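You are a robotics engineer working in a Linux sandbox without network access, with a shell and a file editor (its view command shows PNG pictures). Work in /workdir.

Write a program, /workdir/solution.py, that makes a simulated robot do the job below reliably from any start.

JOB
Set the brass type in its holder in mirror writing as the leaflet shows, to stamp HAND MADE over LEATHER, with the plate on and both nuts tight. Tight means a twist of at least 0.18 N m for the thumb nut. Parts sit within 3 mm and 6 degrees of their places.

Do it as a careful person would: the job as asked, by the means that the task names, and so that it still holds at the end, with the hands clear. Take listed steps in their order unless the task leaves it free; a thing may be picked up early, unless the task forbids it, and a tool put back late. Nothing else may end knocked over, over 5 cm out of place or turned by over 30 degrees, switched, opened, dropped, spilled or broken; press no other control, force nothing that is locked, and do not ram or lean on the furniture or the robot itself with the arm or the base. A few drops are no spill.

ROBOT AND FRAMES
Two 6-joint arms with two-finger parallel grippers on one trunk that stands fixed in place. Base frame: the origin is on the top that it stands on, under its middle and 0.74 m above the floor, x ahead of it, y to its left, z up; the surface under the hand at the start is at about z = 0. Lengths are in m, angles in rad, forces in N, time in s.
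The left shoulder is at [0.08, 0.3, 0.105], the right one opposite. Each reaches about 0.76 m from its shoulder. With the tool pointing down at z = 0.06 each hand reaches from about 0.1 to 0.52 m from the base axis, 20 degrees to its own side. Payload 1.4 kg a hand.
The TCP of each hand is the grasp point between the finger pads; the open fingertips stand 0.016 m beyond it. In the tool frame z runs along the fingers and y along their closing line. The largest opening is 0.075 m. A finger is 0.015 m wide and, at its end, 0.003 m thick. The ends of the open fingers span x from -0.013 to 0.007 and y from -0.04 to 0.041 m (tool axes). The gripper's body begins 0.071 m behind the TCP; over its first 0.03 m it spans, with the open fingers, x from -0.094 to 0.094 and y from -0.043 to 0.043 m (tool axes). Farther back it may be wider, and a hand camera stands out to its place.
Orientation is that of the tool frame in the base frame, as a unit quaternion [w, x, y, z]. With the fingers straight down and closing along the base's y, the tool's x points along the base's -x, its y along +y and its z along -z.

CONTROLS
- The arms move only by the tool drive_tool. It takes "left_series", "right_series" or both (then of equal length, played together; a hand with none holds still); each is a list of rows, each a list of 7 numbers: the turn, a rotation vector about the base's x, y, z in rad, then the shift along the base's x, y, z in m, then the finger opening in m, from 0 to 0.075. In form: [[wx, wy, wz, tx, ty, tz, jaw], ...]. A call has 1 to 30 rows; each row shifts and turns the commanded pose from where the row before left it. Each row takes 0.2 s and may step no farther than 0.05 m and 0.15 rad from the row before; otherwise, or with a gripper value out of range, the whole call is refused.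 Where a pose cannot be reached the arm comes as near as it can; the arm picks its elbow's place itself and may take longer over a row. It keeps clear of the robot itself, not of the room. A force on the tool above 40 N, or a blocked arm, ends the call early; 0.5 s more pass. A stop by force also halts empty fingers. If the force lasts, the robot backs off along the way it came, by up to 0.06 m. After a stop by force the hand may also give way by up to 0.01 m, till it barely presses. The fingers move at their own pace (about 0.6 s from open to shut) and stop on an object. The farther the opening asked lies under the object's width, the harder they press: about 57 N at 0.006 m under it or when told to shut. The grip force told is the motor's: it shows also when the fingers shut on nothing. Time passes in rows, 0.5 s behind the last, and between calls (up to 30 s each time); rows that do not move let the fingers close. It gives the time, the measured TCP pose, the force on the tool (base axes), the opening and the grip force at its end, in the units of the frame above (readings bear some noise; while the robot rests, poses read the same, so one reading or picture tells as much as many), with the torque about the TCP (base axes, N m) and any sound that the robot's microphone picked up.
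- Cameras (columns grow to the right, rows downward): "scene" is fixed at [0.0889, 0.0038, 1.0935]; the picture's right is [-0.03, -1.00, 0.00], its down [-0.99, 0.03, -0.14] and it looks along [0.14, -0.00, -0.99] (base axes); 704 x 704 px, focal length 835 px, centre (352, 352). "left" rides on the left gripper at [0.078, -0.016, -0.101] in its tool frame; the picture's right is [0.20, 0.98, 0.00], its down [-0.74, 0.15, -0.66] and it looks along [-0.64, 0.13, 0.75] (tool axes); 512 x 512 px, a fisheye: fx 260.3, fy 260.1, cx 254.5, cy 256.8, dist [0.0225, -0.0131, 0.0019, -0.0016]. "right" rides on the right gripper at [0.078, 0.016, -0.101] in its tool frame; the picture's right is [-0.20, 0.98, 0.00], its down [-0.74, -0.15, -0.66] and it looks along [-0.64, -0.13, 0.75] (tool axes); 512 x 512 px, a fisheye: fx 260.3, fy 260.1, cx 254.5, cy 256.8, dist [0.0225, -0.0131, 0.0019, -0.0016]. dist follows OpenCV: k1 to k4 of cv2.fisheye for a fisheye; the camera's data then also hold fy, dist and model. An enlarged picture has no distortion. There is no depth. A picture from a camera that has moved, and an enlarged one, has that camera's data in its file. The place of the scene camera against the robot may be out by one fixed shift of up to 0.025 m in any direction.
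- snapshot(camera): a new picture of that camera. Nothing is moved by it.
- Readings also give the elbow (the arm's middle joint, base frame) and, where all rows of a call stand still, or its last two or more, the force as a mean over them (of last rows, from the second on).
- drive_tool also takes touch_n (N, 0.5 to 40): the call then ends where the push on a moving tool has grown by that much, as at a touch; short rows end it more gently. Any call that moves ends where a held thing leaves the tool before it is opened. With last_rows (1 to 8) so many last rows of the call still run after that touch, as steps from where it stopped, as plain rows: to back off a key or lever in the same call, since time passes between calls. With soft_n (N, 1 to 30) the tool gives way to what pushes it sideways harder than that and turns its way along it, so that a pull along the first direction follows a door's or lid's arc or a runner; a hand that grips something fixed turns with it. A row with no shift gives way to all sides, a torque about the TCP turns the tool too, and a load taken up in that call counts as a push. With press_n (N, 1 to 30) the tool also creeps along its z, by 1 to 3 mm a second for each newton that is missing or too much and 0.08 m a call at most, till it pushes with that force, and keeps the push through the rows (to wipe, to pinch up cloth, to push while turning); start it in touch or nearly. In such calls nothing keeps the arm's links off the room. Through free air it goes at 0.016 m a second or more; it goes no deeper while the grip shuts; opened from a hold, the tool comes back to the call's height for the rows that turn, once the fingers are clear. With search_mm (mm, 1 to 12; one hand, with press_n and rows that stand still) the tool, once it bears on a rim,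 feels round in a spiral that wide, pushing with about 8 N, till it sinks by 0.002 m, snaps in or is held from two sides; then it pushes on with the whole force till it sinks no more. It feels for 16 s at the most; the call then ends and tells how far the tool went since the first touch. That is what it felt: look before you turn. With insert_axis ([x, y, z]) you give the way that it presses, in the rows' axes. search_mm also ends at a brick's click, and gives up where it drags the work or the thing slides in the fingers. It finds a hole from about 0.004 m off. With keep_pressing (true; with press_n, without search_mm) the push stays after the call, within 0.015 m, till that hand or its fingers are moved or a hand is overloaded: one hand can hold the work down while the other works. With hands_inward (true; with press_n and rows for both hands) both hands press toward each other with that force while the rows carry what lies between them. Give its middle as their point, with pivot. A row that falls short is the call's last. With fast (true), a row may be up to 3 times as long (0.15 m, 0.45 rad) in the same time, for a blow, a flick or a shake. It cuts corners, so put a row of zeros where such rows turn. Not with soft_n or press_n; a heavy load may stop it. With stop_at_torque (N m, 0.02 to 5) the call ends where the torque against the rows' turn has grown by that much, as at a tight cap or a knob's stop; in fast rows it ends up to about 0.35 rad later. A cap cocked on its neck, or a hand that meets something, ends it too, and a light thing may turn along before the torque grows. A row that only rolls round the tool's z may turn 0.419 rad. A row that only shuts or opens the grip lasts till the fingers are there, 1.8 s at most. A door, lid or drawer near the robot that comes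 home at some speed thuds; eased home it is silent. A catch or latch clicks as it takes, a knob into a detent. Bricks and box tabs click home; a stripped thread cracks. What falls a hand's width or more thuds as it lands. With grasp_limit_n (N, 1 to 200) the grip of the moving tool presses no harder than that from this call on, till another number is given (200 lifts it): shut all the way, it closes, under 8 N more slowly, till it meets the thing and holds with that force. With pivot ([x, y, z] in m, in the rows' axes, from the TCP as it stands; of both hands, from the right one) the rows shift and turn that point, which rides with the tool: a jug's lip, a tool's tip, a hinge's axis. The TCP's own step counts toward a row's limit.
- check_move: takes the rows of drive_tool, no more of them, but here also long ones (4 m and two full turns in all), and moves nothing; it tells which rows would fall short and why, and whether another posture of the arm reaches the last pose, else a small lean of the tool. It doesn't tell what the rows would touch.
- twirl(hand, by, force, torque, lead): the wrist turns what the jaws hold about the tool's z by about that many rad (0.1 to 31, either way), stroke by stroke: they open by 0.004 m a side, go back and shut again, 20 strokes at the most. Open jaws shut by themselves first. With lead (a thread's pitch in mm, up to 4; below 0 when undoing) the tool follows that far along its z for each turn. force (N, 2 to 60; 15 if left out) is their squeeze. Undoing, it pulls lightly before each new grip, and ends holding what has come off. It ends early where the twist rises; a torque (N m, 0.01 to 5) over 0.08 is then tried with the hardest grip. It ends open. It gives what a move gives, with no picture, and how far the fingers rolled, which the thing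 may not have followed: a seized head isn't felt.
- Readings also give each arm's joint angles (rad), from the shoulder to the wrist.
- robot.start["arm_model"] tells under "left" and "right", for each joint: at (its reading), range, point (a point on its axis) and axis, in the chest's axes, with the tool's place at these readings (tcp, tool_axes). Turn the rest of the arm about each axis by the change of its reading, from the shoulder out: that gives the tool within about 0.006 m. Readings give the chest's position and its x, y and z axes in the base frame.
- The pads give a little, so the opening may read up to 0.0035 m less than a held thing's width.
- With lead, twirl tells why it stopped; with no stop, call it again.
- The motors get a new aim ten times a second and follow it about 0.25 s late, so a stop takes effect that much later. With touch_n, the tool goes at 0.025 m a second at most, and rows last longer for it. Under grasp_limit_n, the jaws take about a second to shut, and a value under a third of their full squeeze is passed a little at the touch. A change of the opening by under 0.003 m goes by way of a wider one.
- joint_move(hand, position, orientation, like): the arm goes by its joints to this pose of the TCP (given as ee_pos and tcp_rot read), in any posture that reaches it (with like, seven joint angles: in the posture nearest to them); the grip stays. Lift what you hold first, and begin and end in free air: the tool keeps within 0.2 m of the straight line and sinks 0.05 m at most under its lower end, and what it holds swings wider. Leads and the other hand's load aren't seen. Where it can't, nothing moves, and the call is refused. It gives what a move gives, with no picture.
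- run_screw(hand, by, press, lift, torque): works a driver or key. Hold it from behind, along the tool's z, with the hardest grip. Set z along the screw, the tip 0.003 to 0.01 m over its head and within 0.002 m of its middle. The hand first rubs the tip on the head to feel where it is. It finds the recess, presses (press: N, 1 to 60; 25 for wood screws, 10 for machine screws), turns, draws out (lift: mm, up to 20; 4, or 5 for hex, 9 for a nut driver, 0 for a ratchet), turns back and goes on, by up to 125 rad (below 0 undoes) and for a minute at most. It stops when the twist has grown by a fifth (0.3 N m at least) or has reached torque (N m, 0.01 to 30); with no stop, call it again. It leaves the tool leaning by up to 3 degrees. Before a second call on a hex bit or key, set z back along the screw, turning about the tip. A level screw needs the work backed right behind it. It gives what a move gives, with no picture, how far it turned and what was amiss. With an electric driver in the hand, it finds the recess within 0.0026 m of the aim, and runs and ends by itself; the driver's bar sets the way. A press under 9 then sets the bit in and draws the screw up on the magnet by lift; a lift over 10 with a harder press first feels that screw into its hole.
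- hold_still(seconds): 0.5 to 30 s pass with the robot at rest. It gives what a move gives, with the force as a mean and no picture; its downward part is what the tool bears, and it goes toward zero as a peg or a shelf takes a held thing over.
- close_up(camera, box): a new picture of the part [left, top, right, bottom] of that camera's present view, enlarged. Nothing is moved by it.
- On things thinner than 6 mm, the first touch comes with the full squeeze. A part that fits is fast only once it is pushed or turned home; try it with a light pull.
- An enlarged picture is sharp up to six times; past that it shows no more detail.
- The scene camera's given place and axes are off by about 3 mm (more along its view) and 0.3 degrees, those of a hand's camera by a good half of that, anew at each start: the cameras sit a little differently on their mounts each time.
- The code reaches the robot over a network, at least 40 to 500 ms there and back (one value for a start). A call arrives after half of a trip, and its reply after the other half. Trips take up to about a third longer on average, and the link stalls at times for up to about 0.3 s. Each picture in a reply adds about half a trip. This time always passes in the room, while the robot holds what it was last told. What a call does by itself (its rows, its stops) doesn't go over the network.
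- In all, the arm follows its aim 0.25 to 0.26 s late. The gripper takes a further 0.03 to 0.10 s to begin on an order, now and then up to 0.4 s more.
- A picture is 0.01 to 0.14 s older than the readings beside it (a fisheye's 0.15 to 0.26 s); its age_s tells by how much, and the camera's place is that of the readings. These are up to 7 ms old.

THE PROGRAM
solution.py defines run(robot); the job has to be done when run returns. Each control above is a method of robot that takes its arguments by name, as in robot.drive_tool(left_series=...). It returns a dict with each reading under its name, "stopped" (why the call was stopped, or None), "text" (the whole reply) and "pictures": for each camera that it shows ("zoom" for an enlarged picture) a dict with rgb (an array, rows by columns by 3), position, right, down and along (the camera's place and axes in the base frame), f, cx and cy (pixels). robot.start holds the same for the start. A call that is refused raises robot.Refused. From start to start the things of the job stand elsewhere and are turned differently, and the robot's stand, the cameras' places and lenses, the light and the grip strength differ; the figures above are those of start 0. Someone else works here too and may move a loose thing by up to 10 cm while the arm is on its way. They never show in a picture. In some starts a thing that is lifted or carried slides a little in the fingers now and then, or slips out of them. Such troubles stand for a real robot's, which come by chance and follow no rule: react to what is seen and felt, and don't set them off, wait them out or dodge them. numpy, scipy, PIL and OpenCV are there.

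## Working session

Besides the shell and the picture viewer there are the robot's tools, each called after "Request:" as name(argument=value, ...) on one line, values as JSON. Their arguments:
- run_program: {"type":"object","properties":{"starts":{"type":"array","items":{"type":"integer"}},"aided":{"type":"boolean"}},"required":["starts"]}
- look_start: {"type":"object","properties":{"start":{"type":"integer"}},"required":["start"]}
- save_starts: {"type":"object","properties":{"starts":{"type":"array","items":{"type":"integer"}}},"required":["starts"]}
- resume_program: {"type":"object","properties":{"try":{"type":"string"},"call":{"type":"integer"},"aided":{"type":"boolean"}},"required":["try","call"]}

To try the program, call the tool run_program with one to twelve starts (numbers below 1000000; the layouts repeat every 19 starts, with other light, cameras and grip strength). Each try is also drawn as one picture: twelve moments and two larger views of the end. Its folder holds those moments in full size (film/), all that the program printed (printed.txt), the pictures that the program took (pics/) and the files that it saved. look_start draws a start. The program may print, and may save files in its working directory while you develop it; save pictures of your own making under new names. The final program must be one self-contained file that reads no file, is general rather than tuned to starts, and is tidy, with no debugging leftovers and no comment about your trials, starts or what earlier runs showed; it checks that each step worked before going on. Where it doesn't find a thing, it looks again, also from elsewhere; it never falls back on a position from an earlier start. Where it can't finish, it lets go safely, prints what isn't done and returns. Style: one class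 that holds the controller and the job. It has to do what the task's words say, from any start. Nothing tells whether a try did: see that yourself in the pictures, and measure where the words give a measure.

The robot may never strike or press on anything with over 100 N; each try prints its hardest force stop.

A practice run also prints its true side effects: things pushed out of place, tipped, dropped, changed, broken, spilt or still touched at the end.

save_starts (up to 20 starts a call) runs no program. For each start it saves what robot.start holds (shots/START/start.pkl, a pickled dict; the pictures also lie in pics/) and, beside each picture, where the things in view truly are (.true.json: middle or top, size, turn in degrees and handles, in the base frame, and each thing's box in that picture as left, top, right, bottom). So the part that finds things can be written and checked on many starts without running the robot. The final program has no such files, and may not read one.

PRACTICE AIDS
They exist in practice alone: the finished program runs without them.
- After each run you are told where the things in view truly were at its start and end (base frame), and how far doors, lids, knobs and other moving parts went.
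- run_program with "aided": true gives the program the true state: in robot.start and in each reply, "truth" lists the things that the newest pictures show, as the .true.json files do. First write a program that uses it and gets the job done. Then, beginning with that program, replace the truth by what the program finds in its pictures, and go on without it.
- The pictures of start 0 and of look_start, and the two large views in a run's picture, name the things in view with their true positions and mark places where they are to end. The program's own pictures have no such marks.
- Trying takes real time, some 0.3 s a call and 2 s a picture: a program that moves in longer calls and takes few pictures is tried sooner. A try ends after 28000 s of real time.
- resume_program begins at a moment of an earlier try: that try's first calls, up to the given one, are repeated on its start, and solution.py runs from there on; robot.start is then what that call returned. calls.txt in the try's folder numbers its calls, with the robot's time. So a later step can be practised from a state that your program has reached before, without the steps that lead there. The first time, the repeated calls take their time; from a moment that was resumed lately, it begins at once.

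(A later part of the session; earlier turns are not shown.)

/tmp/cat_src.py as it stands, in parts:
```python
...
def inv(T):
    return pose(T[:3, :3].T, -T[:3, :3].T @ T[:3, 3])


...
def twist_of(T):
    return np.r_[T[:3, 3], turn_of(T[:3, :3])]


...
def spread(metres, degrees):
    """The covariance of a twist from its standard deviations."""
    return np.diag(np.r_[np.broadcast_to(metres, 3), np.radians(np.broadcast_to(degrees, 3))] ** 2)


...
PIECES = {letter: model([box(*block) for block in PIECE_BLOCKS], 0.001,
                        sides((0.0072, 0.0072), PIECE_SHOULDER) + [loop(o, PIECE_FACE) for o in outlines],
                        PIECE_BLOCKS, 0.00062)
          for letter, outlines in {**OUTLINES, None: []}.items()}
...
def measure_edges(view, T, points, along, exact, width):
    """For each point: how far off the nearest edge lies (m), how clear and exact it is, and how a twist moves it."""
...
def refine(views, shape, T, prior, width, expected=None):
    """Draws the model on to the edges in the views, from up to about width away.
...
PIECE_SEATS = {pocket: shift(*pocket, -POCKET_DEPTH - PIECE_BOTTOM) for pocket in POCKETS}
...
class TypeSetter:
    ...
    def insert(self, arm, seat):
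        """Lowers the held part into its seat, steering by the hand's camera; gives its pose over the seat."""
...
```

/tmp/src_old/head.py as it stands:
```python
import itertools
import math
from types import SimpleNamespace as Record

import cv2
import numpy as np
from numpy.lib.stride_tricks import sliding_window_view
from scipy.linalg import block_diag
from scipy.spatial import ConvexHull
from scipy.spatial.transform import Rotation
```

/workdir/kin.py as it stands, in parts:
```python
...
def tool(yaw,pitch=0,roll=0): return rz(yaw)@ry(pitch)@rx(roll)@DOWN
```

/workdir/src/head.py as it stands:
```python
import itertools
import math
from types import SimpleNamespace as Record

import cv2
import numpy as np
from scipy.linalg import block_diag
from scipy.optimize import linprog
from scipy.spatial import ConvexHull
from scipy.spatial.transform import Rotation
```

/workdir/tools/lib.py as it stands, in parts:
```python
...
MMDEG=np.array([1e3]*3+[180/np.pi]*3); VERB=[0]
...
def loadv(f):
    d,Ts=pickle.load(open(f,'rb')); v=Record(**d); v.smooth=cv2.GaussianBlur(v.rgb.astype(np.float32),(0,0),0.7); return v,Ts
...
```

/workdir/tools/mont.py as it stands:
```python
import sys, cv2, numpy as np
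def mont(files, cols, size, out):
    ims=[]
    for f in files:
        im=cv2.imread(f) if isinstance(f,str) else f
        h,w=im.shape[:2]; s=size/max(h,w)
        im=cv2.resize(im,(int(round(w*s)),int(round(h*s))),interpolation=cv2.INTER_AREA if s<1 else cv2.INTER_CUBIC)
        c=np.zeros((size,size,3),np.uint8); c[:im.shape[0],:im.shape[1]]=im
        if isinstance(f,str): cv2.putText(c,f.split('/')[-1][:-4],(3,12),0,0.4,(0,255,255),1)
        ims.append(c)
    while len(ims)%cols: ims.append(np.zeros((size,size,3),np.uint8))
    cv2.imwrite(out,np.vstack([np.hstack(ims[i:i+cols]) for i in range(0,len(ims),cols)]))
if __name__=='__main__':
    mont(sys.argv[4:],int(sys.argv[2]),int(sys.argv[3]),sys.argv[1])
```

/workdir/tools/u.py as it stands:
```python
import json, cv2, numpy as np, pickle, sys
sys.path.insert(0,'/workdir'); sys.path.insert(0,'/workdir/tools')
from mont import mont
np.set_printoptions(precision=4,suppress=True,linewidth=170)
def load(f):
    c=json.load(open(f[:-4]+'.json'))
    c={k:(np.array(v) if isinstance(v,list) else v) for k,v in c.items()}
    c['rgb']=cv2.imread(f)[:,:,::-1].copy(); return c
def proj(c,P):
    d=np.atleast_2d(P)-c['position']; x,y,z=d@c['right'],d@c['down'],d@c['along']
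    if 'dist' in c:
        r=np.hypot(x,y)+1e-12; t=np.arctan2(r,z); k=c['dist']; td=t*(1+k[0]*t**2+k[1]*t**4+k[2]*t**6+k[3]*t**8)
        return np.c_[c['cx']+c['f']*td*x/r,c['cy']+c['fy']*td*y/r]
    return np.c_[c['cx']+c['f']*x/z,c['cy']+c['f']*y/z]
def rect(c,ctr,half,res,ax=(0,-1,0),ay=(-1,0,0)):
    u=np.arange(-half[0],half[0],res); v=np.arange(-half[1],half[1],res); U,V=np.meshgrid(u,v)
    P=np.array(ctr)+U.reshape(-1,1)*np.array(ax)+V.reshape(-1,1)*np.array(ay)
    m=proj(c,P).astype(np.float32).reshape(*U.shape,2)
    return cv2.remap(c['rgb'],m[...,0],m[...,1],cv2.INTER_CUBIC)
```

View /tmp/a.png

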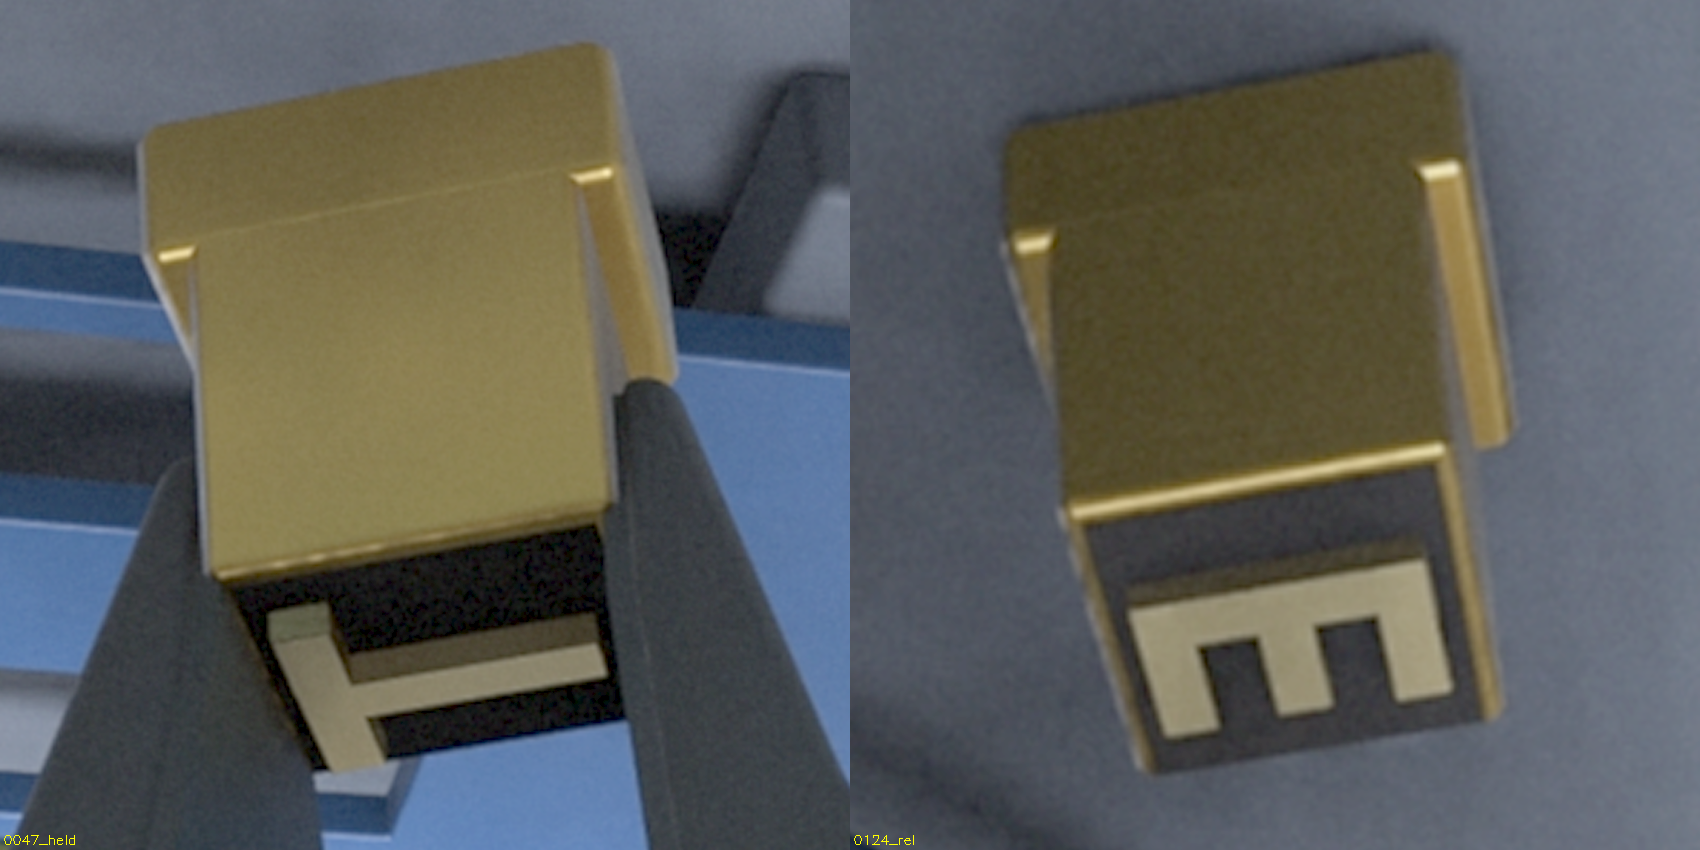

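```bash
cd /workdir && cat > /tmp/q5.py <<'E'
import sys; sys.path.insert(0,'/workdir/tools')
from lib import *
import lib
def cls(P,A):
    x,y,z=(P*1e3).T; ax=abs(A).argmax(1)
    return np.where(z>12.5,'letter',np.where(abs(z-11.6)<1e-3,np.where(ax==0,'darkx','darky'),np.where(z>10.9,np.where(ax==0,'topx','topy'),np.where(z<-11.9,np.where(ax==0,'botx','boty'),np.where(ax==2,np.where(z<-4,'flv','bodv'),np.where(ax==0,'midx','midy'))))))
orig=lib.seen_edges
USE=[None]
def se(view,shape,T):
    P,A,E=orig(view,shape,T)
    if USE[0] and len(shape.points)<600:
        k=np.isin(cls(P,A),USE[0])&(E==1); return P[k],A[k],E[k]
    return P,A,E
lib.seen_edges=se
fs=sorted(glob.glob('/workdir/runs/010_start0/v*_held.pkl')+glob.glob('/workdir/runs/010_start0/v*_sight.pkl'))
H0=None
for f in fs:
    n=int(f.split('/v')[-1][:4]); v,Ts=loadv(f); letter='T' if n<125 else 'E'
    if 'held' in f: H0=inv(v.tool)@Ts[0]; start=H0
    USE[0]=['letter','darkx','darky','boty']
    g=refine([v],PIECES[letter],v.tool@start,spread(.003,2),.0005 if 'held' in f else .0002)
    if 'held' in f: g=refine([v],PIECES[letter],g.pose,spread(.003,2),.0003); start=inv(v.tool)@g.pose
    USE[0]=None
    Hh=inv(v.tool)@g.pose; s='%d %.2f'%(n,g.share)+str((Hh[:3,3]*1e3).round(2))+str((twist_of(inv(start)@Hh)[3:]*57.3).round(1))
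    if 'sight' in f:
        seat=PIECE_SEATS[(0.0,-.017) if n<125 else (-.038,-.017)]; s+=' over '+str((twist_of(inv(Ts[1]@seat)@v.tool@start)*MMDEG).round(1))
    if n in (47,49,134,136):
        P,A,E=orig(v,PIECES[letter],g.pose); off,cl,_,J=measure_edges(v,g.pose,P,A,E,.0003); c=cls(P,A); out=np.sign((J[:,:3]*(P-[0,0,.002])).sum(1))
        s+='\n    '+' '.join('%s%s%s %.2f(%.1f)'%(k,'+' if sg>0 else '-','' if e==1 else '~',np.median((off*out)[m])*1e3,cl[m].mean()) for k in np.unique(c) for e in (1,.1) for sg in (1,-1) if (m:=(c==k)&(E==e)&(np.sign(P[:,0 if k[-1]=='y' else 1])==sg)).sum()>3)
    print(s)
E
python3 /tmp/q5.py | cut -c1-420; grep pushed runs/010_start0/log.txt | cut -d' ' -f1 | tr '\n' ' '
```

```text
47 0.98[ 1.32  0.24 20.69][0. 0. 0.]
    bodv+ -0.03(0.9) bodv-~ 0.29(0.7) botx- -0.11(0.8) boty+ 0.00(0.9) darkx+ 0.07(0.9) darky+ 0.03(1.0) darky- 0.04(1.0) flv+ -0.04(0.9) flv- 0.12(0.8) flv-~ 0.20(0.8) letter+ -0.03(1.0) letter- -0.03(1.0) midx+ -0.06(1.0) midx- -0.20(0.7) midx-~ 0.13(0.8) midy+ -0.02(0.1) midy+~ -0.06(0.2) topx+ 0.17(0.6) topy- -0.12(1.0) topy+~ 0.06(1.0)
49 0.97[ 1.74  0.34 19.96][0.4 0.7 0.2] over [-1.3  0.7 35.6 -0.   0.4  0.1]
    bodv+ 0.09(0.9) bodv-~ -0.01(0.7) botx- 0.01(0.9) boty+ -0.01(0.9) darkx+ 0.07(0.9) darky+ -0.03(1.0) darky- -0.01(1.0) flv+ 0.05(1.0) flv- -0.12(1.0) flv-~ 0.08(0.6) letter+ -0.02(1.0) letter- 0.05(1.0) midx+ -0.27(1.0) midx- -0.12(0.8) midx-~ 0.24(1.0) midy+ -0.05(0.1) midy+~ 0.01(0.2) topx+ -0.42(0.7) topy- -0.17(1.0) topy+~ -0.20(0.7)
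51 0.96[ 1.89  0.44 19.79][0.1 0.6 0.2] over [ 0.6  0.9 15.4 -0.4 -0.4 -0.2]
53 0.96[ 1.6   0.36 20.15][ 0.1  0.9 -0. ] over [-0.8 -0.4 10.8 -0.5 -0.4 -0.2]
55 0.95[ 2.17  0.67 19.2 ][-0.3  1.4  0.3] over [-1.4  0.3  8.   1.1 -0.7 -0.9]
57 0.96[ 1.75  0.44 19.95][-0.   0.9  0.2] over [-1.   0.1  5.8  1.6 -1.1 -0.7]
59 0.97[ 1.67  0.44 20.01][-0.1  0.7  0.1] over [-2.8 -0.5 10.9  0.   0.4  0.5]
61 0.94[ 1.52  0.3  20.29][ 0.1  0.5 -0.2] over [-6.4  2.9 10.1  0.6  1.2 -0.5]
63 0.98[ 1.44  0.34 20.39][-0.1  0.4 -0.1] over [-3.8  0.6  6.6  0.4  0.9  0.1]
65 1.00[ 1.35  0.3  20.67][-0.2  0.2 -0.1] over [-3.9  0.7  6.4  0.5  1.1 -0.3]
67 0.96[ 1.55  0.38 20.21][-0.1  0.6  0.2] over [-2.5 -1.2  9.3 -0.   0.8 -0.3]
69 0.95[ 1.46  0.32 20.35][ 0.1  0.4 -0.3] over [-6.6  2.3  6.  -0.2  1.8 -0.1]
71 1.00[ 1.52  0.34 20.42][-0.2  0.5 -0.2] over [-3.   1.4  8.  -0.2  1.2 -0.2]
73 0.98[ 1.42  0.44 20.39][-0.5  0.6  0.1] over [-3.7  1.   7.5  0.2  1.3  0.2]
75 0.97[ 1.55  0.36 20.23][-0.1  0.4 -0.3] over [-3.7  1.4  6.5  0.1  1.5 -0.3]
77 0.99[ 1.63  0.5  20.07][-0.4  0.7  0.1] over [-7.1 -1.2  7.7 -0.5  2.1  0.9]
79 0.96[ 1.53  0.3  20.31][ 0.1  0.6 -0.3] over [-4.9  1.8  8.5  0.1  1.  -0.3]
81 0.99[ 1.47  0.34 20.46][-0.2  0.5 -0.1] over [-5.8  2.3  7.8  0.7  1.  -0.1]
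83 1.00[ 1.45  0.33 20.5 ][-0.3  0.6 -0.1] over [-4.  -0.8  7.   0.3  0.6 -0.2]
85 0.99[ 1.53  0.4  20.32][-0.3  0.6  0. ] over [-6.   0.4  8.2  0.1  1.3  0.3]
87 0.97[ 1.46  0.28 20.43][-0.   0.2 -0.4] over [-4.4  2.1  6.8  0.2  0.5 -0.4]
89 0.98[ 1.49  0.32 20.45][-0.1  0.4 -0.2] over [-4.1  2.   6.9  0.8  1.2 -0.4]
91 0.97[ 1.63  0.41 20.13][-0.1  0.4 -0. ] over [-3.2 -0.3  9.6  0.7  0.8 -0.4]
93 0.97[ 1.54  0.32 20.23][ 0.1  0.7 -0.4] over [-5.6  2.3  9.2  1.   1.4  0.2]
95 0.99[ 1.54  0.45 20.23][-0.3  0.6  0.1] over [-4.1  1.   7.2  0.2  1.1  0.1]
97 0.96[ 1.51  0.37 20.36][-0.2  0.4 -0.2] over [-4.3  1.7  6.5  0.1  1.4 -0.5]
99 0.99[ 1.59  0.4  20.17][-0.1  0.6 -0.2] over [-3.7  0.2  9.1  0.1  1.  -0.5]
101 0.98[ 1.48  0.33 20.41][-0.2  0.5 -0.2] over [-5.4  1.8  6.5  0.7  1.2  0. ]
103 0.98[ 1.53  0.41 20.31][-0.4  0.5 -0.1] over [-4.2  0.9 11.9  0.3  0.7  0.1]
105 1.00[ 1.53  0.43 20.33][-0.5  0.5  0. ] over [-5.3  3.9  8.4  1.4  1.1 -0.4]
107 0.99[ 1.47  0.34 20.47][-0.2  0.4 -0. ] over [-4.3 -0.5  6.6  0.5  0.8  0.1]
109 0.96[ 1.51  0.38 20.36][-0.3  0.6 -0.1] over [-3.9  1.4  8.6  0.3  1.  -0. ]
111 0.99[ 1.54  0.32 20.35][-0.1  0.5 -0.4] over [-4.8  2.7  6.5  0.4  1.  -0.6]
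113 0.97[ 1.56  0.37 20.21][-0.1  0.6 -0.2] over [-3.5 -0.5  8.5  0.3  0.5 -0.5]
115 0.98[ 1.59  0.34 20.32][-0.1  0.5 -0.2] over [-6.4  1.5 10.7  0.9  1.7  0.4]
117 0.96[ 1.44  0.36 20.4 ][-0.3  0.5 -0.1] over [-4.2  0.5  8.6  0.7  1.1 -0.2]
119 0.82[ 1.84  0.48 19.88][-0.3  0.5  0.1] over [-2.6  0.1  0.6  1.   1.  -0.4]
134 0.80[-0.51  0.44 20.02][0. 0. 0.]
    bodv+ -0.00(1.0) bodv-~ -0.13(0.6) botx- -0.09(0.9) boty+ -0.01(0.9) darkx+ 0.28(0.9) darky+ -0.34(1.0) darky- -0.00(1.0) flv+ 0.03(0.9) flv-~ 0.51(0.9) letter+ 0.01(1.0) letter- 0.02(1.0) midx+ 0.05(1.0) midx- -0.08(0.7) midx-~ -0.12(0.8) midy+ 0.08(0.1) midy+~ 0.06(0.2) topx+ -0.26(0.9) topy- -0.15(1.0) topy+~ 0.15(1.0)
136 0.97[-0.67  0.29 20.33][ 0.3  0.3 -0.4] over [-1.3  1.7 32.   0.4  0.8 -0.1]
    bodv+ 0.05(0.9) bodv-~ 0.34(0.9) botx- 0.05(0.9) boty+ -0.01(0.9) darkx+ 0.10(0.9) darky+ -0.10(1.0) darky- -0.02(1.0) flv+ 0.26(1.0) flv-~ -0.02(0.9) letter+ 0.02(1.0) letter- 0.03(1.0) midx+ -0.08(1.0) midx- -0.05(0.9) midx-~ 0.17(1.0) midy+ 0.06(0.1) midy+~ 0.02(0.2) topx+ -0.31(0.8) topy- -0.16(1.0) topy+~ 0.08(0.9)
138 0.96[-0.67  0.4  20.26][-0.   0.2 -0.1] over [-0.2  0.4 17.4  0.1  0.3  0.2]
140 0.99[-0.67  0.31 20.24][ 0.4  0.2 -0.3] over [ 0.4 -0.1 10.9 -0.1  0.2  0.3]
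142 0.96[-0.54  0.45 20.01][-0.   0.3  0.2] over [-0.2 -0.3  5.8  0.1 -0.1  0.5]
144 0.97[-0.48  0.36 20.13][0.1 0.2 0.3] over [-1.7 -2.  11.  -0.9  0.4  0.2]
146 0.93[-0.56  0.32 20.23][ 0.3  0.1 -0.3] over [-2.6  2.5 10.9  0.8  0.5 -0.5]
148 0.98[-0.59  0.33 20.19][ 0.3  0.  -0.1] over [ 1.2 -0.9 10.4 -0.3  0.1 -0.4]
150 0.93[-0.61  0.35 20.21][ 0.2  0.1 -0.2] over [-1.1 -0.3 11.   1.   0.  -1.4]
152 0.99[-0.51  0.32 20.16][ 0.3  0.1 -0.1] over [ 0.  -0.4  9.6  1.5  0.2 -0.7]
154 0.98[-0.56  0.34 20.14][ 0.3  0.2 -0.3] over [ 0.3 -0.4  7.4  1.5  0.2 -1.1]
156 0.97[-0.48  0.37 20.13][0.1 0.  0.2] over [-0.4 -0.1 11.5  0.6  0.9 -1.3]
158 0.92[-0.51  0.4  20.09][0.1 0.2 0.1] over [-7.1  3.4  8.   1.5  2.7 -0.3]
160 0.99[-0.57  0.33 20.07][0.4 0.3 0. ] over [-3.2 -0.2  7.2 -0.5  1.3 -0.2]
162 0.97[-0.64  0.33 20.33][ 0.1  0.2 -0. ] over [-6.4  1.1  6.3  1.2  2.   1. ]
164 0.98[-0.33  0.37 19.93][0.2 0.2 0.1] over [-2.5 -0.2  6.7 -0.   1.7  0.2]
166 0.98[-0.68  0.37 20.23][ 0.1  0.2 -0.1] over [-3.6  2.2  7.2  0.4  1.6  0. ]
168 0.99[-0.57  0.32 20.19][ 0.3  0.2 -0.3] over [-3.9  2.3  6.2  0.7  1.5 -0.2]
170 0.95[-0.54  0.37 20.2 ][ 0.1  0.1 -0.3] over [-0.9 -0.9 10.7 -0.5  1.  -0.1]
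172 1.00[-0.55  0.32 20.22][ 0.2  0.2 -0.1] over [-10.4   2.7  10.   -0.1   2.8   1.5]
174 0.97[-0.53  0.29 20.17][ 0.4  0.3 -0. ] over [-4.1  0.9  7.2  0.1  1.2 -0.2]
176 0.91[-0.59  0.4  20.12][ 0.2  0.2 -0.2] over [-4.   1.   7.3 -0.3  1.5 -0.7]
178 0.97[-0.38  0.37 20.01][0.2 0.1 0.1] over [-1.9 -2.2 11.   0.5  0.8 -0.5]
180 0.98[-0.48  0.38 19.97][0.3 0.2 0. ] over [-5.9  2.6 11.1  0.9  1.8 -0.4]
182 0.96[-0.51  0.34 20.16][ 0.2  0.1 -0.1] over [-1.6  0.4  7.6 -0.3  1.5 -0.5]
184 0.99[-0.63  0.32 20.29][0.1 0.2 0.2] over [-2.8  2.5  7.4  1.   1.  -0.3]
186 0.96[-0.71  0.33 20.29][ 0.2  0.2 -0.2] over [-3.3  0.5  8.   0.   1.3 -0.2]
188 0.99[-0.59  0.38 20.11][ 0.1  0.2 -0.1] over [-3.8  2.   7.5  0.7  1.7 -0.3]
190 0.98[-0.58  0.34 20.16][ 0.3  0.2 -0. ] over [-3.9  2.1  7.1  0.8  1.8 -0.3]
192 0.95[-0.5   0.31 20.08][ 0.4  0.1 -0.1] over [-2.1 -0.5 10.8 -0.5  1.5 -0.4]
194 0.99[-0.72  0.37 20.28][0.1 0.2 0.1] over [-5.8  1.7  9.5  0.8  1.8 -0.3]
196 0.99[-0.5   0.41 20.  ][0.2 0.2 0. ] over [-2.9 -0.8  9.3  0.1  1.2 -0.3]
198 0.96[-0.58  0.42 20.09][0.  0.2 0.1] over [-4.4  0.5  8.   0.5  1.2 -0.3]
200 0.97[-0.63  0.33 20.19][ 0.3  0.2 -0.2] over [-4.8  0.5  7.4  1.4  1.6 -1. ]
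202 0.97[-0.6   0.31 20.19][0.3 0.2 0.2] over [-3.9 -2.2 10.9  0.6  1.1 -0.5]
204 0.96[-0.67  0.31 20.33][ 0.2  0.2 -0.2] over [-2.8  2.2  7.5  0.5  1.1 -0.6]
206 0.94[-0.46  0.42 19.98][0.1 0.  0. ] over [-1.4  1.9  8.1 -0.2  0.9 -1.1]
208 0.98[-0.6   0.28 20.2 ][ 0.4  0.2 -0.2] over [-5.3  2.   7.5  0.8  1.7 -0.2]
210 0.95[-0.63  0.33 20.25][ 0.2  0.2 -0.3] over [-3.1 -0.7  8.8 -0.2  1.4 -0.1]
212 0.98[-0.69  0.3  20.35][ 0.3  0.2 -0.3] over [-5.2  2.5  8.4  1.1  1.5 -0.3]
214 0.98[-0.56  0.36 20.09][0.2 0.2 0.2] over [-5.1  2.3  7.2  0.6  1.6 -0.5]
216 0.97[-0.49  0.35 20.1 ][ 0.2  0.  -0.1] over [ 0.  -0.7  9.8 -0.6  0.7 -0.8]
218 0.97[-0.44  0.38 19.96][0.2 0.2 0.1] over [-6.4  1.7  9.1  1.4  2.2  0.4]
220 0.94[-0.56  0.38 20.07][ 0.2  0.2 -0.1] over [-1.7 -1.7  9.6  0.2  0.8 -0.2]
222 1.00[-0.7   0.32 20.29][ 0.2  0.2 -0.3] over [-6.1  0.7  7.9 -0.1  2.  -0.4]
224 0.93[-0.67  0.39 20.2 ][0.1 0.2 0. ] over [-2.7  0.6  7.5  0.4  1.5 -0.1]
226 0.97[-0.48  0.35 20.08][ 0.2  0.2 -0.2] over [-6.7  0.1  7.3  1.3  2.3  1.1]
228 1.00[-0.59  0.31 20.25][0.2 0.2 0.1] over [-6.6  0.2  6.4  0.7  2.7  0.6]
230 0.98[-0.5   0.4  20.01][0.1 0.2 0.2] over [-5.9 -1.   7.7 -0.4  1.8  0.6]
57 65 75 89 97 101 111 119 142 154 168 176 190 200 214 228 
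```

```bash
cd /workdir/runs/010_start4 && ls film pics | tr '\n' ' '; tail -8 calls.txt; python3 ../../tools/mont.py /tmp/a.png 3 560 s0042_rel.jpg $(ls film/* | tail -2)
```

```text
film: 00_0s.png 01_5s.png 02_54s.png 03_59s.png 04_72s.png 05_88s.png 06_94s.png 07_112s.png 08_119s.png 09_130s.png 10_147s.png 11_147s.png  pics: 000_left.json 000_left.png 000_right.json 000_right.png 000_scene.json 000_scene.png 002_scene.json 002_scene.png 003_zoom.json 003_zoom.png 004_zoom.json 004_zoom.png 005_zoom.json 005_zoom.png 006_zoom.json 006_zoom.png 007_zoom.json 007_zoom.png 008_zoom.json 008_zoom.png 009_zoom.json 009_zoom.png 010_zoom.json 010_zoom.png 011_zoom.json 011_zoom.png 012_zoom.json 012_zoom.png 016_left.json 016_left.png 019_left.json 019_left.png 022_left.json 022_left.png 024_left.json 024_left.png 028_left.json 028_left.png 031_left.json 031_left.png 036_right.json 036_right.png 040_right.json 040_right.png 043_right.json 043_right.png 046_right.json 046_right.png 048_right.json 048_right.png 051_right.json 051_right.png 054_zoom.json 054_zoom.png 41 138.2 s drive_tool
42 138.3 s close_up
43 140.0 s drive_tool
44 141.1 s drive_tool
45 143.1 s drive_tool
46 144.1 s drive_tool
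47 145.3 s drive_tool
48 147.4 s drive_tool
```

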